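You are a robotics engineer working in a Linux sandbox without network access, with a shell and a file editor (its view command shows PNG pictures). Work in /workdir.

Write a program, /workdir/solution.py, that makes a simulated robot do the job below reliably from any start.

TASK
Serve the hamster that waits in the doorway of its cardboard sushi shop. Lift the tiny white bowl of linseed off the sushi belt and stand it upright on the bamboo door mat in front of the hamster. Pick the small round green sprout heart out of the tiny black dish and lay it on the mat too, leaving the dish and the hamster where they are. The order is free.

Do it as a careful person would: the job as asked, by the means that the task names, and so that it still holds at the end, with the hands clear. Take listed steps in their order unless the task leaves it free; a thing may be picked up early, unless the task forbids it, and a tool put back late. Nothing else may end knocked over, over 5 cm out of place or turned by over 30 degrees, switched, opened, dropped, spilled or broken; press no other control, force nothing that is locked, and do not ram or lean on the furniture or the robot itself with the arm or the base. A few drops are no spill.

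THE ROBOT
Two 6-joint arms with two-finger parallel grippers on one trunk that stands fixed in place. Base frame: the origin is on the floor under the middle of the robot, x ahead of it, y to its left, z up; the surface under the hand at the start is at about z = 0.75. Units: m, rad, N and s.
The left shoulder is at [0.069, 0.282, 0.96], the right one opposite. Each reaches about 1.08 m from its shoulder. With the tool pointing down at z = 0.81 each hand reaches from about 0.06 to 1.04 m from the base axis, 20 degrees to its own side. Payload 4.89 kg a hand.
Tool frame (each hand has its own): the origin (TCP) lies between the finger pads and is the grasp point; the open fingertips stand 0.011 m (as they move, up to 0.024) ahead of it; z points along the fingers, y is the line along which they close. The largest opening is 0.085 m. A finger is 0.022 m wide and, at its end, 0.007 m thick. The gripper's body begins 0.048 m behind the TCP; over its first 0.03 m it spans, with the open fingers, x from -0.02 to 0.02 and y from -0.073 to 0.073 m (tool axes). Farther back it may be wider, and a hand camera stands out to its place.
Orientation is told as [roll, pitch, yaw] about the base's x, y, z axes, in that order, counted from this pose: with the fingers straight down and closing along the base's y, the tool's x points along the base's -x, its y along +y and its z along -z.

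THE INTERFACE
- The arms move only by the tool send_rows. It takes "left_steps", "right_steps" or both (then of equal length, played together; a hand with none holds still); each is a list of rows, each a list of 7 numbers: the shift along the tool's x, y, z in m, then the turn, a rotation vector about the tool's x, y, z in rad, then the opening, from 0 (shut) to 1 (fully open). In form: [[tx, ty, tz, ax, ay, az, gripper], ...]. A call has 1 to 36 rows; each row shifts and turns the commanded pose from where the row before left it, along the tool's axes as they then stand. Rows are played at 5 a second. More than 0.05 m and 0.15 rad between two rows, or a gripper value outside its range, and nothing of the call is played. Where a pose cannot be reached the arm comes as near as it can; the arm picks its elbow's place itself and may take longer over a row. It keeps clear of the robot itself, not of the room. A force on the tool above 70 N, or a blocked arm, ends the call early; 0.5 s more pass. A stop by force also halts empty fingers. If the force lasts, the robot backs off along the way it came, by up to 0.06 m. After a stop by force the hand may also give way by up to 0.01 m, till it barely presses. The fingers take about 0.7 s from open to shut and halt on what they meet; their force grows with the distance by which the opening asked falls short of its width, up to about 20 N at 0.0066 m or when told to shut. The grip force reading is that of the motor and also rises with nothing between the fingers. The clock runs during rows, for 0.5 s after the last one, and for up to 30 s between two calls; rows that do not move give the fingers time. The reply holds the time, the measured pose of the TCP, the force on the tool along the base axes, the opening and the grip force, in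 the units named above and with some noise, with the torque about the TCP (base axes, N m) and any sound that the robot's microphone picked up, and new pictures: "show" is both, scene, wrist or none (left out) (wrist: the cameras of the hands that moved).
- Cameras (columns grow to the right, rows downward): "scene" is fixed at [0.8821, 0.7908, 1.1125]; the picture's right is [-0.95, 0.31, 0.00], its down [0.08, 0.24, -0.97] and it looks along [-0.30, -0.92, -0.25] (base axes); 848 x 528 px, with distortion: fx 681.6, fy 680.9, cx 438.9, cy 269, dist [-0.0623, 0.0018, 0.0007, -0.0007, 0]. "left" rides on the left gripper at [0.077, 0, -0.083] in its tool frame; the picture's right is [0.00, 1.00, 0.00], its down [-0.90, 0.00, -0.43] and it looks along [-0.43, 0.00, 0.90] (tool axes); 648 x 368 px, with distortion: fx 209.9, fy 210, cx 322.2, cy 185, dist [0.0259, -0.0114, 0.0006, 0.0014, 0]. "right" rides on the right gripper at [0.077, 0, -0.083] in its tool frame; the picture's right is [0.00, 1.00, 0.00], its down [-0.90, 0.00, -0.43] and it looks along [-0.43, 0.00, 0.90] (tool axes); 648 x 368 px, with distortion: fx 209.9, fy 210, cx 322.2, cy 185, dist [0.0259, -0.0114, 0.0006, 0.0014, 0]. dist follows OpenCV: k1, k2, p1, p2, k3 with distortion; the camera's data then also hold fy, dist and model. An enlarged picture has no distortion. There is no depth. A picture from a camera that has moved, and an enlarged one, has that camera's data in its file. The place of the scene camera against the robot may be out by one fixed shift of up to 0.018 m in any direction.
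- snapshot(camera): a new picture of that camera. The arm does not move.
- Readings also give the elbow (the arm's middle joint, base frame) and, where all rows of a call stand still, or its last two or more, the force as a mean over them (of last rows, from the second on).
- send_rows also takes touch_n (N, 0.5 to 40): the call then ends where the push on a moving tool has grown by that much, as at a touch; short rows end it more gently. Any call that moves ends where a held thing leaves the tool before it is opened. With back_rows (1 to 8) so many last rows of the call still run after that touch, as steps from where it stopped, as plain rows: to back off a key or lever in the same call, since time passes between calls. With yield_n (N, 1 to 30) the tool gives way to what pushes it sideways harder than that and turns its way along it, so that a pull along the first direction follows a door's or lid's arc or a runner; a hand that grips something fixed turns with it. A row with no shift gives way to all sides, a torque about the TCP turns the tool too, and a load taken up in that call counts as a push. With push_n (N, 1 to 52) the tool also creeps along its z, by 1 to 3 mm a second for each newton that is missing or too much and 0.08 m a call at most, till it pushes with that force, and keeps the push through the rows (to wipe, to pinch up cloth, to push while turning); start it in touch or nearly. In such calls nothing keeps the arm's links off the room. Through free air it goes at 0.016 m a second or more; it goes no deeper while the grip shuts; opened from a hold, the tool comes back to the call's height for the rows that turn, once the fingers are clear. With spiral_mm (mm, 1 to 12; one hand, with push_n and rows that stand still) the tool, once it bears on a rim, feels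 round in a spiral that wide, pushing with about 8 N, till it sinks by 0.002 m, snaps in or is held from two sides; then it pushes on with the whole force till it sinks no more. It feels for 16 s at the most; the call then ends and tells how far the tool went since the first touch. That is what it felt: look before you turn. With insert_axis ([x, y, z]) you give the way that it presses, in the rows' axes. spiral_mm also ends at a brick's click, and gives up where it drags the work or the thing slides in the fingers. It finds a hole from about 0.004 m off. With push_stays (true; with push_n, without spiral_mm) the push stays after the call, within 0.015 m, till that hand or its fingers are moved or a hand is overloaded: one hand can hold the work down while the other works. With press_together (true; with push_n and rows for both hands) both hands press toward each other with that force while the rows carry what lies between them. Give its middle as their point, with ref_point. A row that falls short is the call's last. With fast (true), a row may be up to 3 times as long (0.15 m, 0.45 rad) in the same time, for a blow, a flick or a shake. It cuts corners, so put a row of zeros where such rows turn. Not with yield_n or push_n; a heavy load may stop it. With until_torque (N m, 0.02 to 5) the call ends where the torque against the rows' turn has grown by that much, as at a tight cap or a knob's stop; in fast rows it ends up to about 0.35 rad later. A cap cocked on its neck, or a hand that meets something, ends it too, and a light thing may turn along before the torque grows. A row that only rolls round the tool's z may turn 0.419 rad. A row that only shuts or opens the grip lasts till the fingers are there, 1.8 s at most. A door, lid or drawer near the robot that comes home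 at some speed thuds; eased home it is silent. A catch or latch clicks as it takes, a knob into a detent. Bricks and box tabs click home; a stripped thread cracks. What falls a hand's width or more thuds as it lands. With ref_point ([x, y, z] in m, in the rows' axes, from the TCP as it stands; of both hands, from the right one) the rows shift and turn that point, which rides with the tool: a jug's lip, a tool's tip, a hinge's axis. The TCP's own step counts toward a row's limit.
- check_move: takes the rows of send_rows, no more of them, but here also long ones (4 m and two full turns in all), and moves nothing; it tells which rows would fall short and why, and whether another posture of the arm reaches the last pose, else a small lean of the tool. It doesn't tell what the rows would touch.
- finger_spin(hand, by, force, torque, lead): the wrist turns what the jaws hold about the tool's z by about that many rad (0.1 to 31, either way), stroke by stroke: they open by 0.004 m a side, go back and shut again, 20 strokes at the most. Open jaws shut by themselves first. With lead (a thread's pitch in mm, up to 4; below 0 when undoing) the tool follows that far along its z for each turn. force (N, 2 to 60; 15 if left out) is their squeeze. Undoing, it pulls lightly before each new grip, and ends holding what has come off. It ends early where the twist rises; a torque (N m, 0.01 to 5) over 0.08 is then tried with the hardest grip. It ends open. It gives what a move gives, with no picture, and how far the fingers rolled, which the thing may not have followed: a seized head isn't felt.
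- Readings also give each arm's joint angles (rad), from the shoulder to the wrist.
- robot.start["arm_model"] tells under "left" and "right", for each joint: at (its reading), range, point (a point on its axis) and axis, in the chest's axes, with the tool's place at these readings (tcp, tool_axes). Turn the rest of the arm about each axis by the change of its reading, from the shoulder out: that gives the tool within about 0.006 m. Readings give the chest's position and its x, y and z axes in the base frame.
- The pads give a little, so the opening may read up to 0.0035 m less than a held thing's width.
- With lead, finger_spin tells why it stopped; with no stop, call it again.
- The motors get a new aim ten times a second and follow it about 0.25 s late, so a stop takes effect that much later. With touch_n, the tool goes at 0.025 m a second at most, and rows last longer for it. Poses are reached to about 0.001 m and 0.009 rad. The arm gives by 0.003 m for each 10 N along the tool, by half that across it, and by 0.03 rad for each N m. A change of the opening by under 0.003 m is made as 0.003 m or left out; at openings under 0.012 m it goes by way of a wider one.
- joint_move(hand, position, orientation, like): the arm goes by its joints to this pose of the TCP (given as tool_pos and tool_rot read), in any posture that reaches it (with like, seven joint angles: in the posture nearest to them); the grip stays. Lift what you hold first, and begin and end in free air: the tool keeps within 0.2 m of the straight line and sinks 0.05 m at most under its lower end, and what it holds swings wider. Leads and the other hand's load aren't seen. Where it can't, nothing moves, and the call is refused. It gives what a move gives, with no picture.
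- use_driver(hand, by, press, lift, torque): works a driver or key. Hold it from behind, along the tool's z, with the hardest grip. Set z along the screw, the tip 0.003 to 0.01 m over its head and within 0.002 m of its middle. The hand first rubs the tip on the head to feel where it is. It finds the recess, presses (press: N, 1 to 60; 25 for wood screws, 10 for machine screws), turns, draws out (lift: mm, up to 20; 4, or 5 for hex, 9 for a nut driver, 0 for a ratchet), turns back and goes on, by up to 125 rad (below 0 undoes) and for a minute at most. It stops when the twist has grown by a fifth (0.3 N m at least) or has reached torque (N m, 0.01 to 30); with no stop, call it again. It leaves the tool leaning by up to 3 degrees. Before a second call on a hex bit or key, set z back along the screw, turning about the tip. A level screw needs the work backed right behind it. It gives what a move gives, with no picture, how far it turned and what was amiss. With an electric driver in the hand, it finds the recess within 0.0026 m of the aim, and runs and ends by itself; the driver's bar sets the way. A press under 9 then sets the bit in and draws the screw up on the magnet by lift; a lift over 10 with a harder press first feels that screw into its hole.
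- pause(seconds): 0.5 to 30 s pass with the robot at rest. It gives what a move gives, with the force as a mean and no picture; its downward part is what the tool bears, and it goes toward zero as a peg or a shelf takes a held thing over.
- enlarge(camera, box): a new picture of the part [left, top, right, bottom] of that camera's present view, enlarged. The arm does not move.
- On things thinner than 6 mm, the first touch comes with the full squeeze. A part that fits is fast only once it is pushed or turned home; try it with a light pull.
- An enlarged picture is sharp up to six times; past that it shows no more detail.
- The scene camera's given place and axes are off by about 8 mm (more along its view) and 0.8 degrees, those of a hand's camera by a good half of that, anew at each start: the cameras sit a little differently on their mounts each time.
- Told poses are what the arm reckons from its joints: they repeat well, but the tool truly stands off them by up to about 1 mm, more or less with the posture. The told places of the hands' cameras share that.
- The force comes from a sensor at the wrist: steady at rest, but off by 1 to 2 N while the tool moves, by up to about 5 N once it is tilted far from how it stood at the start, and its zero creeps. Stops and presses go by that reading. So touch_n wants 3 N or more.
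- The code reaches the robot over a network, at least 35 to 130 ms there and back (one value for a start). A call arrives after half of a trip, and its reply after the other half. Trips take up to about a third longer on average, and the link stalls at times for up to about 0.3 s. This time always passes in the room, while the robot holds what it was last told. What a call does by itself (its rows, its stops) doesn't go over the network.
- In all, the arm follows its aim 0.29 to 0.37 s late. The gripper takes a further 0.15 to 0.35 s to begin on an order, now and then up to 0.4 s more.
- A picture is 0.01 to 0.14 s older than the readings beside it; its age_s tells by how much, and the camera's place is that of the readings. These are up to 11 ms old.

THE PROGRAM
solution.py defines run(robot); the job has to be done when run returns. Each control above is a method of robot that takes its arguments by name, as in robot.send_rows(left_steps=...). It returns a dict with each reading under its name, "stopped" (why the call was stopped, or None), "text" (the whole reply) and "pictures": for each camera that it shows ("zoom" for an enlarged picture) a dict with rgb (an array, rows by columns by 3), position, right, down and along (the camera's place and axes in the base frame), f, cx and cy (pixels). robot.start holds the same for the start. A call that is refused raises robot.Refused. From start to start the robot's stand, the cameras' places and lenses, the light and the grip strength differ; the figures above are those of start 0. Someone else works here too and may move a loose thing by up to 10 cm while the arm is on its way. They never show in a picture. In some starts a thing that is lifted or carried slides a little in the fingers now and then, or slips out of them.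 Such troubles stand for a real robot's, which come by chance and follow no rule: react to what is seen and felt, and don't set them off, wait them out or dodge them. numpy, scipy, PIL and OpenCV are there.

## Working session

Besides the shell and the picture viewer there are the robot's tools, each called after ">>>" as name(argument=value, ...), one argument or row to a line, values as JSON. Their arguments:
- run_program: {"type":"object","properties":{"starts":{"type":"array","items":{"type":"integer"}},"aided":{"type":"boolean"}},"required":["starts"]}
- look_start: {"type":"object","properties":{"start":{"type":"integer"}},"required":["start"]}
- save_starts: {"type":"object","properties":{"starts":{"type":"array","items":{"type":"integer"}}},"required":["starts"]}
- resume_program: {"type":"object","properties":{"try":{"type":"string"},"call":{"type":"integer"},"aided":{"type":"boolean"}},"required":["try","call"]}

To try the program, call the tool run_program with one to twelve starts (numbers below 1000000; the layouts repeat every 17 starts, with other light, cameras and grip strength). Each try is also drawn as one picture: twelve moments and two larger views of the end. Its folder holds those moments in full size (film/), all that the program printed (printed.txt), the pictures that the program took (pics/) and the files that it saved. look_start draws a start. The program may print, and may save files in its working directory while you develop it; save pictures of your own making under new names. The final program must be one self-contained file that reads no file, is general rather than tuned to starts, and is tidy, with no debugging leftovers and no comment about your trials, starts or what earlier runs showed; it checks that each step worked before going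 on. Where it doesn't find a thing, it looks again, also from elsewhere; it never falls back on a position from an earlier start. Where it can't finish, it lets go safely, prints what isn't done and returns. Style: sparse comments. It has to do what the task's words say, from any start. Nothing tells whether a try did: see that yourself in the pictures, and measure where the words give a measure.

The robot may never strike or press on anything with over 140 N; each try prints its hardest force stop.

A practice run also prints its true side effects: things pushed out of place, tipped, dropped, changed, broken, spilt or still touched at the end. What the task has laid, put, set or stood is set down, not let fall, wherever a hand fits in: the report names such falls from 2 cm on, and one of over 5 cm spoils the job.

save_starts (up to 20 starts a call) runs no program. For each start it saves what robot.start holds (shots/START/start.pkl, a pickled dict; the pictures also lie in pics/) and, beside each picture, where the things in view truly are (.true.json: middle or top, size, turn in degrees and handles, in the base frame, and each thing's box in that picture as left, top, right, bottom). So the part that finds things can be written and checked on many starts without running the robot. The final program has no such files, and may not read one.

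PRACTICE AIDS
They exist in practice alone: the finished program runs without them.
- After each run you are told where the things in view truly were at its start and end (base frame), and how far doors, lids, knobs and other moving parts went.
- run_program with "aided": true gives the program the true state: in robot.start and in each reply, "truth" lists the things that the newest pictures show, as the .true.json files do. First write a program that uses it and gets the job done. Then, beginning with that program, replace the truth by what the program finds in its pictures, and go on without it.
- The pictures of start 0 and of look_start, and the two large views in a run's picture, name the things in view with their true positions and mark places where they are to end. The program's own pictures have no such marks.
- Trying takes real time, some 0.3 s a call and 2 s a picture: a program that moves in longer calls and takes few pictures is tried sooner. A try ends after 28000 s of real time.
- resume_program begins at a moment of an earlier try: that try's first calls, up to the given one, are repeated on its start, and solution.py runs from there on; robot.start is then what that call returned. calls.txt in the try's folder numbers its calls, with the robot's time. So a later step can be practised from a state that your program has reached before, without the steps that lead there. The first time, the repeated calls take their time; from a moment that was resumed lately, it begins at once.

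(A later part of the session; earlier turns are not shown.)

>>> run_program(
  starts=[0,1,2,3,4,5,6,7],
  aided=true,
)

```text
start 0: the program ran to its end; ended at 137 s after 156 calls; force stops 0; side effects: none; picture: runs/011_start0/film.png
truly, at the start (base frame, m): mini bowl middle [0.739, 0.288, 0.813], turned -90.0 degrees; bamboo door mat top [0.92, -0.016, 0.758], turned -90.0 degrees; sprout heart middle [0.808, 0.009, 0.809], turned -90.0 degrees; direction lever middle [0.604, -0.24, 0.814], turned to -24.0 degrees (shut -24.0, open 24.0); speed dial middle [0.612, -0.187, 0.802], turned to 0.0 degrees (shut -120.0, open 120.0); belt switch middle [0.612, -0.132, 0.798], turned to -11.0 degrees (shut -11.0, open 11.0); lantern switch middle [0.612, -0.28, 0.798], turned to -11.0 degrees (shut -11.0, open 11.0); lap reset button middle [0.664, -0.266, 0.814], slid to -0.0 (shut 0.0, open 0.002); carrot cube middle [0.584, 0.397, 0.765], turned -93.0 degrees; dusting brush middle [0.78, -0.198, 0.831], turned -91.0 degrees; carrot cube middle [0.612, 0.39, 0.765], turned -109.0 degrees; mini sushi roll middle [0.582, 0.432, 0.765], turned -69.0 degrees; mini sushi roll middle [0.612, 0.419, 0.765], turned -114.0 degrees; water dish middle [0.6, -0.37, 0.765], turned -90.0 degrees; broccoli floret middle [0.637, 0.395, 0.766], turned -98.0 degrees; dried chicken shred middle [0.697, 0.216, 0.809], turned -42.0 degrees
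truly, at the end (base frame, m): mini bowl middle [0.922, 0.017, 0.765], turned -73.0 degrees; bamboo door mat top [0.92, -0.016, 0.758], turned -90.0 degrees; sprout heart middle [0.922, -0.029, 0.764], turned -105.0 degrees; bamboo blind middle [0.962, -0.011, 0.845], turned to -0.0 degrees (shut 0.0, open 185.0); red mini plate middle [0.796, 0.055, 0.808], turned -84.0 degrees; black mini dish middle [0.808, 0.01, 0.804], turned -88.0 degrees; cardboard mini stool middle [0.862, 0.098, 0.773], turned -65.0 degrees; mini gourd ornament middle [0.745, 0.09, 0.819], turned -90.0 degrees; mini pagoda ornament middle [0.744, 0.119, 0.82], turned -95.0 degrees; hamster figure middle [0.984, -0.001, 0.779], turned -90.0 degrees; mini bonsai ornament middle [0.748, 0.147, 0.818], turned -96.0 degrees; bamboo door mat middle [0.936, -0.016, 0.757], turned -90.0 degrees; mini cask ornament middle [0.745, 0.176, 0.815], turned -102.0 degrees; red mini plate middle [0.697, 0.071, 0.808], turned -82.0 degrees; mini teapot ornament middle [0.744, 0.206, 0.818], turned -112.0 degrees; white mini plate middle [0.698, 0.135, 0.808], turned -90.0 degrees
truly, parts that move: direction lever turns from -24 (shut) to 24 (open) degrees: -24 at the start, -24 to -24 on the way, -24 at the end; speed dial turns from -120 (shut) to 120 (open) degrees: 0 at the start, 0 to 0 on the way, 0 at the end; belt switch turns from -11 (shut) to 11 (open) degrees: -11 at the start, -11 to -11 on the way, -11 at the end; lantern switch turns from -11 (shut) to 11 (open) degrees: -11 at the start, -11 to -11 on the way, -11 at the end; lap reset button slides from 0 (shut) to 2 (open) mm: -0 at the start, -0 to -0 on the way, -0 at the end; bamboo blind turns from 0 (shut) to 185 (open) degrees: -0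 at the start, -0 to -0 on the way, -0 at the end
Done: the bowl of linseed is on the mat.
Done: the sprout heart is on the mat.

start 1: the program ran to its end; ended at 171 s after 189 calls; force stops 0; side effects: none; picture: runs/011_start1/film.png
truly, at the start (base frame, m): mini bowl middle [0.739, 0.338, 0.813], turned -90.0 degrees; bamboo door mat top [0.92, 0.034, 0.758], turned -90.0 degrees; sprout heart middle [0.808, 0.059, 0.809], turned -90.0 degrees; direction lever middle [0.604, -0.19, 0.814], turned to -24.0 degrees (shut -24.0, open 24.0); speed dial middle [0.612, -0.137, 0.802], turned to 0.0 degrees (shut -120.0, open 120.0); belt switch middle [0.612, -0.082, 0.798], turned to -11.0 degrees (shut -11.0, open 11.0); lap reset button middle [0.664, -0.216, 0.814], slid to -0.0 (shut 0.0, open 0.002); lantern switch middle [0.612, -0.23, 0.798], turned to -11.0 degrees (shut -11.0, open 11.0); carrot cube middle [0.584, 0.447, 0.765], turned -93.0 degrees; carrot cube middle [0.612, 0.44, 0.765], turned -109.0 degrees; mini sushi roll middle [0.583, 0.482, 0.765], turned -69.0 degrees; mini sushi roll middle [0.612, 0.469, 0.765], turned -114.0 degrees; broccoli floret middle [0.637, 0.445, 0.766], turned -98.0 degrees; egg mini sushi middle [0.583, 0.514, 0.765], turned -105.0 degrees; egg mini sushi middle [0.613, 0.501, 0.765], turned -96.0 degrees; dried chicken shred middle [0.697, 0.266, 0.809], turned -42.0 degrees
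truly, at the end (base frame, m): mini bowl middle [0.921, 0.064, 0.765], turned -84.0 degrees; bamboo door mat top [0.92, 0.034, 0.758], turned -90.0 degrees; sprout heart middle [0.92, 0.019, 0.764], turned -104.0 degrees; bamboo blind middle [0.962, 0.039, 0.845], turned to -0.0 degrees (shut 0.0, open 185.0); red mini plate middle [0.796, 0.105, 0.808], turned -84.0 degrees; black mini dish middle [0.808, 0.06, 0.804], turned -90.0 degrees; cardboard mini stool middle [0.862, 0.148, 0.773], turned -65.0 degrees; mini gourd ornament middle [0.745, 0.14, 0.819], turned -90.0 degrees; mini pagoda ornament middle [0.744, 0.169, 0.82], turned -95.0 degrees; hamster figure middle [0.984, 0.049, 0.779], turned -90.0 degrees; bamboo door mat middle [0.936, 0.034, 0.757], turned -90.0 degrees; mini bonsai ornament middle [0.748, 0.197, 0.818], turned -96.0 degrees; mini cask ornament middle [0.745, 0.226, 0.815], turned -102.0 degrees; red mini plate middle [0.697, 0.121, 0.808], turned -82.0 degrees; mini teapot ornament middle [0.744, 0.256, 0.818], turned -112.0 degrees; white mini plate middle [0.698, 0.185, 0.808], turned -90.0 degrees
truly, parts that move: direction lever turns from -24 (shut) to 24 (open) degrees: -24 at the start, -24 to -24 on the way, -24 at the end; speed dial turns from -120 (shut) to 120 (open) degrees: 0 at the start, 0 to 0 on the way, 0 at the end; belt switch turns from -11 (shut) to 11 (open) degrees: -11 at the start, -11 to -11 on the way, -11 at the end; lap reset button slides from 0 (shut) to 2 (open) mm: -0 at the start, -0 to -0 on the way, -0 at the end; lantern switch turns from -11 (shut) to 11 (open) degrees: -11 at the start, -11 to -11 on the way, -11 at the end; bamboo blind turns from 0 (shut) to 185 (open) degrees: -0 at the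 start, -0 to -0 on the way, -0 at the end
Done: the bowl of linseed is on the mat.
Done: the sprout heart is on the mat.

start 2: the program ran to its end; ended at 138 s after 160 calls; force stops 0; side effects: none; picture: runs/011_start2/film.png
truly, at the start (base frame, m): mini bowl middle [0.789, 0.338, 0.813], turned -90.0 degrees; bamboo door mat top [0.97, 0.034, 0.758], turned -90.0 degrees; sprout heart middle [0.858, 0.059, 0.809], turned -90.0 degrees; lap reset button middle [0.714, -0.216, 0.814], slid to -0.0 (shut 0.0, open 0.002); direction lever middle [0.654, -0.19, 0.814], turned to -24.0 degrees (shut -24.0, open 24.0); lantern switch middle [0.662, -0.23, 0.798], turned to -11.0 degrees (shut -11.0, open 11.0); speed dial middle [0.662, -0.137, 0.802], turned to 0.0 degrees (shut -120.0, open 120.0); belt switch middle [0.662, -0.082, 0.798], turned to -11.0 degrees (shut -11.0, open 11.0); dusting brush middle [0.83, -0.148, 0.831], turned -91.0 degrees; lid middle [0.78, -0.46, 0.96], turned -90.0 degrees; water dish middle [0.65, -0.32, 0.765], turned -90.0 degrees; brush pot middle [0.83, -0.13, 0.793], turned -90.0 degrees; belt switch box cord middle [0.82, -0.292, 0.76]; belt switch box plug middle [0.897, -0.355, 0.835], turned -90.0 degrees; water bottle middle [0.78, -0.46, 0.856], turned -90.0 degrees; sponge middle [0.65, -0.43, 0.766]
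truly, at the end (base frame, m): mini bowl middle [0.972, 0.065, 0.765], turned -89.0 degrees; bamboo door mat top [0.97, 0.034, 0.758], turned -90.0 degrees; sprout heart middle [0.969, 0.022, 0.764], turned -104.0 degrees; red mini plate middle [0.846, 0.105, 0.808], turned -84.0 degrees; black mini dish middle [0.858, 0.06, 0.804], turned -90.0 degrees; bamboo blind middle [1.012, 0.039, 0.845], turned to -0.0 degrees (shut 0.0, open 185.0); cardboard mini stool middle [0.912, 0.148, 0.773], turned -65.0 degrees; mini gourd ornament middle [0.795, 0.14, 0.819], turned -90.0 degrees; mini pagoda ornament middle [0.794, 0.169, 0.82], turned -95.0 degrees; mini bonsai ornament middle [0.798, 0.197, 0.818], turned -96.0 degrees; mini cask ornament middle [0.795, 0.226, 0.815], turned -102.0 degrees; red mini plate middle [0.747, 0.121, 0.808], turned -82.0 degrees; bamboo door mat middle [0.986, 0.034, 0.757], turned -90.0 degrees; hamster figure middle [1.034, 0.049, 0.779], turned -90.0 degrees; white mini plate middle [0.748, 0.185, 0.808], turned -90.0 degrees; mini teapot ornament middle [0.794, 0.256, 0.818], turned -112.0 degrees
truly, parts that move: lap reset button slides from 0 (shut) to 2 (open) mm: -0 at the start, -0 to -0 on the way, -0 at the end; direction lever turns from -24 (shut) to 24 (open) degrees: -24 at the start, -24 to -24 on the way, -24 at the end; lantern switch turns from -11 (shut) to 11 (open) degrees: -11 at the start, -11 to -11 on the way, -11 at the end; speed dial turns from -120 (shut) to 120 (open) degrees: 0 at the start, 0 to 0 on the way, 0 at the end; belt switch turns from -11 (shut) to 11 (open) degrees: -11 at the start, -11 to -11 on the way, -11 at the end; bamboo blind turns from 0 (shut) to 185 (open) degrees: -0 at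 the start, -0 to -0 on the way, -0 at the end
Done: the bowl of linseed is on the mat.
Done: the sprout heart is on the mat.

start 3: the program ran to its end; ended at 187 s after 217 calls; force stops 0; side effects: none; picture: runs/011_start3/film.png
truly, at the start (base frame, m): mini bowl middle [0.739, 0.288, 0.813], turned -90.0 degrees; bamboo door mat top [0.92, -0.016, 0.758], turned -90.0 degrees; sprout heart middle [0.808, 0.009, 0.809], turned -90.0 degrees; direction lever middle [0.604, -0.24, 0.814], turned to -24.0 degrees (shut -24.0, open 24.0); speed dial middle [0.612, -0.187, 0.802], turned to 0.0 degrees (shut -120.0, open 120.0); lap reset button middle [0.664, -0.266, 0.814], slid to -0.0 (shut 0.0, open 0.002); lantern switch middle [0.612, -0.28, 0.798], turned to -11.0 degrees (shut -11.0, open 11.0); dried chicken shred middle [0.697, 0.216, 0.809], turned -42.0 degrees; chequered mini plate middle [0.697, 0.216, 0.808], turned -70.0 degrees; belt switch middle [0.612, -0.132, 0.798], turned to -11.0 degrees (shut -11.0, open 11.0); mini teapot ornament middle [0.744, 0.206, 0.818], turned -112.0 degrees; white mini plate middle [0.8, 0.252, 0.808], turned -90.0 degrees; mini cask ornament middle [0.745, 0.176, 0.815], turned -102.0 degrees; broccoli floret middle [0.637, 0.395, 0.766], turned -98.0 degrees; dusting brush middle [0.78, -0.198, 0.831], turned -91.0 degrees; mini bonsai ornament middle [0.748, 0.147, 0.818], turned -96.0 degrees
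truly, at the end (base frame, m): mini bowl middle [0.922, 0.014, 0.765], turned -91.0 degrees; bamboo door mat top [0.921, -0.016, 0.758], turned -90.0 degrees; sprout heart middle [0.92, -0.026, 0.764], turned -104.0 degrees; bamboo blind middle [0.962, -0.011, 0.845], turned to -0.0 degrees (shut 0.0, open 185.0); red mini plate middle [0.796, 0.055, 0.808], turned -84.0 degrees; black mini dish middle [0.808, 0.01, 0.804], turned -90.0 degrees; cardboard mini stool middle [0.862, 0.098, 0.773], turned -65.0 degrees; cress sprig middle [0.806, 0.163, 0.807], turned -25.0 degrees; mini gourd ornament middle [0.745, 0.09, 0.819], turned -90.0 degrees; mini pagoda ornament middle [0.744, 0.119, 0.82], turned -95.0 degrees; hamster figure middle [0.984, -0.001, 0.779], turned -90.0 degrees; mini bonsai ornament middle [0.748, 0.147, 0.818], turned -96.0 degrees; bamboo door mat middle [0.936, -0.016, 0.757], turned -90.0 degrees; mini cask ornament middle [0.745, 0.176, 0.815], turned -102.0 degrees; red mini plate middle [0.697, 0.071, 0.808], turned -82.0 degrees; mini teapot ornament middle [0.744, 0.206, 0.818], turned -112.0 degrees
truly, parts that move: direction lever turns from -24 (shut) to 24 (open) degrees: -24 at the start, -24 to -24 on the way, -24 at the end; speed dial turns from -120 (shut) to 120 (open) degrees: 0 at the start, 0 to 0 on the way, 0 at the end; lap reset button slides from 0 (shut) to 2 (open) mm: -0 at the start, -0 to -0 on the way, -0 at the end; lantern switch turns from -11 (shut) to 11 (open) degrees: -11 at the start, -11 to -11 on the way, -11 at the end; belt switch turns from -11 (shut) to 11 (open) degrees: -11 at the start, -11 to -11 on the way, -11 at the end; bamboo blind turns from 0 (shut) to 185 (open) degrees: -0 at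 the start, -0 to -0 on the way, -0 at the end; bedroom lid turns from 0 (shut) to 105 (open) degrees: -0 at the start, -0 to -0 on the way, -0 at the end
Done: the bowl of linseed is on the mat.
Done: the sprout heart is on the mat.

start 4: the program ran to its end; ended at 201 s after 236 calls; force stops 0; side effects: none; picture: runs/011_start4/film.png
truly, at the start (base frame, m): mini bowl middle [0.739, 0.338, 0.813], turned -90.0 degrees; bamboo door mat top [0.92, 0.034, 0.758], turned -90.0 degrees; sprout heart middle [0.808, 0.059, 0.809], turned -90.0 degrees; belt switch middle [0.612, -0.082, 0.798], turned to -11.0 degrees (shut -11.0, open 11.0); speed dial middle [0.612, -0.137, 0.802], turned to 0.0 degrees (shut -120.0, open 120.0); direction lever middle [0.604, -0.19, 0.814], turned to -24.0 degrees (shut -24.0, open 24.0); dusting brush middle [0.78, -0.148, 0.831], turned -91.0 degrees; lap reset button middle [0.664, -0.216, 0.814], slid to -0.0 (shut 0.0, open 0.002); lantern switch middle [0.612, -0.23, 0.798], turned to -11.0 degrees (shut -11.0, open 11.0); brush pot middle [0.78, -0.13, 0.793], turned -90.0 degrees; red mini plate middle [0.697, 0.121, 0.808], turned -82.0 degrees; black mini dish middle [0.808, 0.06, 0.804], turned -90.0 degrees; carrot cube middle [0.584, 0.447, 0.765], turned -93.0 degrees; mini sushi roll middle [0.612, 0.469, 0.765], turned -114.0 degrees; carrot cube middle [0.612, 0.44, 0.765], turned -109.0 degrees; mini sushi roll middle [0.583, 0.482, 0.765], turned -69.0 degrees
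truly, at the end (base frame, m): mini bowl middle [0.923, 0.067, 0.765], turned -89.0 degrees; bamboo door mat top [0.92, 0.034, 0.758], turned -90.0 degrees; sprout heart middle [0.921, 0.025, 0.764], turned -80.0 degrees; bamboo blind middle [0.962, 0.039, 0.845], turned to -0.0 degrees (shut 0.0, open 185.0); red mini plate middle [0.796, 0.105, 0.808], turned -84.0 degrees; black mini dish middle [0.808, 0.061, 0.804], turned -116.0 degrees; cardboard mini stool middle [0.862, 0.148, 0.773], turned -65.0 degrees; mini gourd ornament middle [0.745, 0.14, 0.819], turned -90.0 degrees; hamster figure middle [0.984, 0.049, 0.779], turned -90.0 degrees; mini pagoda ornament middle [0.744, 0.169, 0.82], turned -95.0 degrees; bamboo door mat middle [0.936, 0.034, 0.757], turned -90.0 degrees; mini bonsai ornament middle [0.748, 0.197, 0.818], turned -96.0 degrees; mini cask ornament middle [0.745, 0.226, 0.815], turned -102.0 degrees; red mini plate middle [0.697, 0.121, 0.808], turned -82.0 degrees; mini teapot ornament middle [0.744, 0.256, 0.818], turned -112.0 degrees; white mini plate middle [0.698, 0.185, 0.808], turned -90.0 degrees
truly, parts that move: belt switch turns from -11 (shut) to 11 (open) degrees: -11 at the start, -11 to -11 on the way, -11 at the end; speed dial turns from -120 (shut) to 120 (open) degrees: 0 at the start, 0 to 0 on the way, 0 at the end; direction lever turns from -24 (shut) to 24 (open) degrees: -24 at the start, -24 to -24 on the way, -24 at the end; lap reset button slides from 0 (shut) to 2 (open) mm: -0 at the start, -0 to -0 on the way, -0 at the end; lantern switch turns from -11 (shut) to 11 (open) degrees: -11 at the start, -11 to -11 on the way, -11 at the end; bamboo blind turns from 0 (shut) to 185 (open) degrees: -0 at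 the start, -0 to -0 on the way, -0 at the end
Done: the bowl of linseed is on the mat.
Done: the sprout heart is on the mat.

start 5: the program ran to its end; ended at 167 s after 231 calls; force stops 0; side effects: none; picture: runs/011_start5/film.png
truly, at the start (base frame, m): mini bowl middle [0.789, 0.338, 0.813], turned -90.0 degrees; bamboo door mat top [0.97, 0.034, 0.758], turned -90.0 degrees; sprout heart middle [0.858, 0.059, 0.809], turned -90.0 degrees; direction lever middle [0.654, -0.19, 0.814], turned to -24.0 degrees (shut -24.0, open 24.0); speed dial middle [0.662, -0.137, 0.802], turned to 0.0 degrees (shut -120.0, open 120.0); carrot cube middle [0.634, 0.447, 0.765], turned -93.0 degrees; lantern switch middle [0.662, -0.23, 0.798], turned to -11.0 degrees (shut -11.0, open 11.0); lap reset button middle [0.714, -0.216, 0.814], slid to -0.0 (shut 0.0, open 0.002); carrot cube middle [0.662, 0.44, 0.765], turned -109.0 degrees; mini sushi roll middle [0.633, 0.482, 0.765], turned -69.0 degrees; belt switch middle [0.662, -0.082, 0.798], turned to -11.0 degrees (shut -11.0, open 11.0); cardboard mini stool middle [0.686, 0.254, 0.77], turned -88.0 degrees; mini sushi roll middle [0.662, 0.469, 0.765], turned -114.0 degrees; broccoli floret middle [0.687, 0.445, 0.766], turned -98.0 degrees; egg mini sushi middle [0.633, 0.514, 0.765], turned -105.0 degrees; dried chicken shred middle [0.747, 0.266, 0.809], turned -42.0 degrees
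truly, at the end (base frame, m): mini bowl middle [0.971, 0.065, 0.765], turned -89.0 degrees; bamboo door mat top [0.97, 0.034, 0.758], turned -90.0 degrees; sprout heart middle [0.91, 0.03, 0.761], turned -144.0 degrees; red mini plate middle [0.846, 0.105, 0.808], turned -84.0 degrees; black mini dish middle [0.859, 0.059, 0.804], turned -89.0 degrees; mini gourd ornament middle [0.795, 0.14, 0.819], turned -90.0 degrees; bamboo blind middle [1.012, 0.039, 0.845], turned to -0.0 degrees (shut 0.0, open 185.0); cardboard mini stool middle [0.912, 0.148, 0.773], turned -65.0 degrees; mini pagoda ornament middle [0.794, 0.169, 0.82], turned -95.0 degrees; mini bonsai ornament middle [0.798, 0.197, 0.818], turned -96.0 degrees; mini cask ornament middle [0.795, 0.226, 0.815], turned -102.0 degrees; red mini plate middle [0.747, 0.121, 0.808], turned -82.0 degrees; white mini plate middle [0.748, 0.185, 0.808], turned -90.0 degrees; mini teapot ornament middle [0.794, 0.256, 0.818], turned -112.0 degrees; bamboo door mat middle [0.985, 0.034, 0.757], turned -90.0 degrees; hamster figure middle [1.034, 0.049, 0.779], turned -90.0 degrees
truly, parts that move: direction lever turns from -24 (shut) to 24 (open) degrees: -24 at the start, -24 to -24 on the way, -24 at the end; speed dial turns from -120 (shut) to 120 (open) degrees: 0 at the start, 0 to 0 on the way, 0 at the end; lantern switch turns from -11 (shut) to 11 (open) degrees: -11 at the start, -11 to -11 on the way, -11 at the end; lap reset button slides from 0 (shut) to 2 (open) mm: -0 at the start, -0 to -0 on the way, -0 at the end; belt switch turns from -11 (shut) to 11 (open) degrees: -11 at the start, -11 to -11 on the way, -11 at the end; bamboo blind turns from 0 (shut) to 185 (open) degrees: -0 at the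 start, -0 to -0 on the way, -0 at the end
Done: the bowl of linseed is on the mat.
Not done: the sprout heart is not on the mat.

start 6: the program ran to its end; ended at 187 s after 208 calls; force stops 0; side effects: none; picture: runs/011_start6/film.png
truly, at the start (base frame, m): mini bowl middle [0.739, 0.288, 0.813], turned -90.0 degrees; bamboo door mat top [0.92, -0.016, 0.758], turned -90.0 degrees; sprout heart middle [0.808, 0.009, 0.809], turned -90.0 degrees; carrot cube middle [0.584, 0.397, 0.765], turned -93.0 degrees; carrot cube middle [0.612, 0.39, 0.765], turned -109.0 degrees; mini sushi roll middle [0.612, 0.419, 0.765], turned -114.0 degrees; broccoli floret middle [0.637, 0.395, 0.766], turned -98.0 degrees; mini sushi roll middle [0.582, 0.432, 0.765], turned -69.0 degrees; egg mini sushi middle [0.613, 0.451, 0.765], turned -96.0 degrees; cucumber slice middle [0.638, 0.43, 0.762], turned -111.0 degrees; food tray middle [0.612, 0.442, 0.761], turned -90.0 degrees; egg mini sushi middle [0.583, 0.464, 0.765], turned -105.0 degrees; broccoli floret middle [0.642, 0.46, 0.766], turned -89.0 degrees; carrot mini sushi middle [0.611, 0.483, 0.765], turned -101.0 degrees; carrot mini sushi middle [0.585, 0.496, 0.765], turned -56.0 degrees; dried chicken shred middle [0.697, 0.216, 0.809], turned -42.0 degrees
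truly, at the end (base frame, m): mini bowl middle [0.924, 0.015, 0.765], turned -86.0 degrees; bamboo door mat top [0.921, -0.016, 0.758], turned -90.0 degrees; sprout heart middle [0.918, -0.029, 0.764], turned 157.0 degrees; bamboo blind middle [0.962, -0.011, 0.845], turned to -0.0 degrees (shut 0.0, open 185.0); red mini plate middle [0.796, 0.055, 0.808], turned -84.0 degrees; black mini dish middle [0.808, 0.01, 0.804], turned -90.0 degrees; cardboard mini stool middle [0.862, 0.098, 0.773], turned -65.0 degrees; mini gourd ornament middle [0.745, 0.09, 0.819], turned -90.0 degrees; mini pagoda ornament middle [0.744, 0.119, 0.82], turned -95.0 degrees; hamster figure middle [0.984, -0.001, 0.779], turned -90.0 degrees; mini bonsai ornament middle [0.748, 0.147, 0.818], turned -96.0 degrees; bamboo door mat middle [0.936, -0.016, 0.757], turned -90.0 degrees; mini cask ornament middle [0.745, 0.176, 0.815], turned -102.0 degrees; red mini plate middle [0.697, 0.071, 0.808], turned -82.0 degrees; mini teapot ornament middle [0.744, 0.206, 0.818], turned -112.0 degrees; white mini plate middle [0.698, 0.135, 0.808], turned -90.0 degrees
truly, parts that move: direction lever turns from -24 (shut) to 24 (open) degrees: -24 at the start, -24 to -24 on the way, -24 at the end; bamboo blind turns from 0 (shut) to 185 (open) degrees: -0 at the start, -0 to -0 on the way, -0 at the end
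Done: the bowl of linseed is on the mat.
Done: the sprout heart is on the mat.

start 7: the program ran to its end; ended at 227 s after 305 calls; force stops 0; side effects: none; picture: runs/011_start7/film.png
truly, at the start (base frame, m): mini bowl middle [0.739, 0.338, 0.813], turned -90.0 degrees; bamboo door mat top [0.92, 0.034, 0.758], turned -90.0 degrees; sprout heart middle [0.808, 0.059, 0.809], turned -90.0 degrees; direction lever middle [0.604, -0.19, 0.814], turned to -24.0 degrees (shut -24.0, open 24.0); speed dial middle [0.612, -0.137, 0.802], turned to 0.0 degrees (shut -120.0, open 120.0); lap reset button middle [0.664, -0.216, 0.814], slid to -0.0 (shut 0.0, open 0.002); belt switch middle [0.612, -0.082, 0.798], turned to -11.0 degrees (shut -11.0, open 11.0); dusting brush middle [0.78, -0.148, 0.831], turned -91.0 degrees; carrot cube middle [0.584, 0.447, 0.765], turned -93.0 degrees; mini sushi roll middle [0.612, 0.469, 0.765], turned -114.0 degrees; mini sushi roll middle [0.583, 0.482, 0.765], turned -69.0 degrees; carrot cube middle [0.612, 0.44, 0.765], turned -109.0 degrees; lantern switch middle [0.612, -0.23, 0.798], turned to -11.0 degrees (shut -11.0, open 11.0); broccoli floret middle [0.637, 0.445, 0.766], turned -98.0 degrees; egg mini sushi middle [0.613, 0.501, 0.765], turned -96.0 degrees; egg mini sushi middle [0.583, 0.514, 0.765], turned -105.0 degrees
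truly, at the end (base frame, m): mini bowl middle [0.803, 0.254, 0.813], turned -74.0 degrees; bamboo door mat top [0.92, 0.034, 0.758], turned -90.0 degrees; sprout heart middle [0.947, 0.002, 0.764], turned -156.0 degrees; bamboo blind middle [0.962, 0.039, 0.845], turned to -0.0 degrees (shut 0.0, open 185.0); black mini dish middle [0.808, 0.06, 0.804], turned -90.0 degrees; red mini plate middle [0.796, 0.105, 0.808], turned -84.0 degrees; cardboard mini stool middle [0.862, 0.148, 0.773], turned -65.0 degrees; hamster figure middle [0.984, 0.049, 0.779], turned -90.0 degrees; mini gourd ornament middle [0.745, 0.14, 0.819], turned -90.0 degrees; bamboo door mat middle [0.936, 0.034, 0.757], turned -90.0 degrees; cress sprig middle [0.806, 0.213, 0.807], turned -25.0 degrees; mini pagoda ornament middle [0.744, 0.169, 0.82], turned -95.0 degrees; mini bonsai ornament middle [0.748, 0.197, 0.818], turned -96.0 degrees; red mini plate middle [0.697, 0.121, 0.808], turned -82.0 degrees; mini cask ornament middle [0.745, 0.226, 0.815], turned -102.0 degrees; white mini plate middle [0.698, 0.185, 0.808], turned -90.0 degrees
truly, parts that move: direction lever turns from -24 (shut) to 24 (open) degrees: -24 at the start, -24 to -24 on the way, -24 at the end; speed dial turns from -120 (shut) to 120 (open) degrees: 0 at the start, 0 to 0 on the way, 0 at the end; lap reset button slides from 0 (shut) to 2 (open) mm: -0 at the start, -0 to -0 on the way, -0 at the end; belt switch turns from -11 (shut) to 11 (open) degrees: -11 at the start, -11 to -11 on the way, -11 at the end; lantern switch turns from -11 (shut) to 11 (open) degrees: -11 at the start, -11 to -11 on the way, -11 at the end; bamboo blind turns from 0 (shut) to 185 (open) degrees: -0 at the start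, -0 to -0 on the way, -0 at the end; bedroom lid turns from 0 (shut) to 105 (open) degrees: -0 at the start, -0 to -0 on the way, -0 at the end
Not done: the bowl of linseed is not on the mat.
Not done: the sprout heart is not on the mat.
```

```bash
cd /workdir && wc -l main.py && ls runs
```

```text
821 main.py
002_start0
003_start0
004_start0
005_start0
005_start1
005_start2
006_start2
006_start3
006_start4
006_start5
006_start6
006_start7
006_start8
006_start9
007_start0
007_start1
007_start11
007_start2
007_start6
007_start9
008_start3
008_start5
009_start0
010_start17
010_start18
010_start19
010_start2
010_start20
010_start21
010_start22
010_start23
011_start0
011_start1
011_start2
011_start3
011_start4
011_start5
011_start6
011_start7
```

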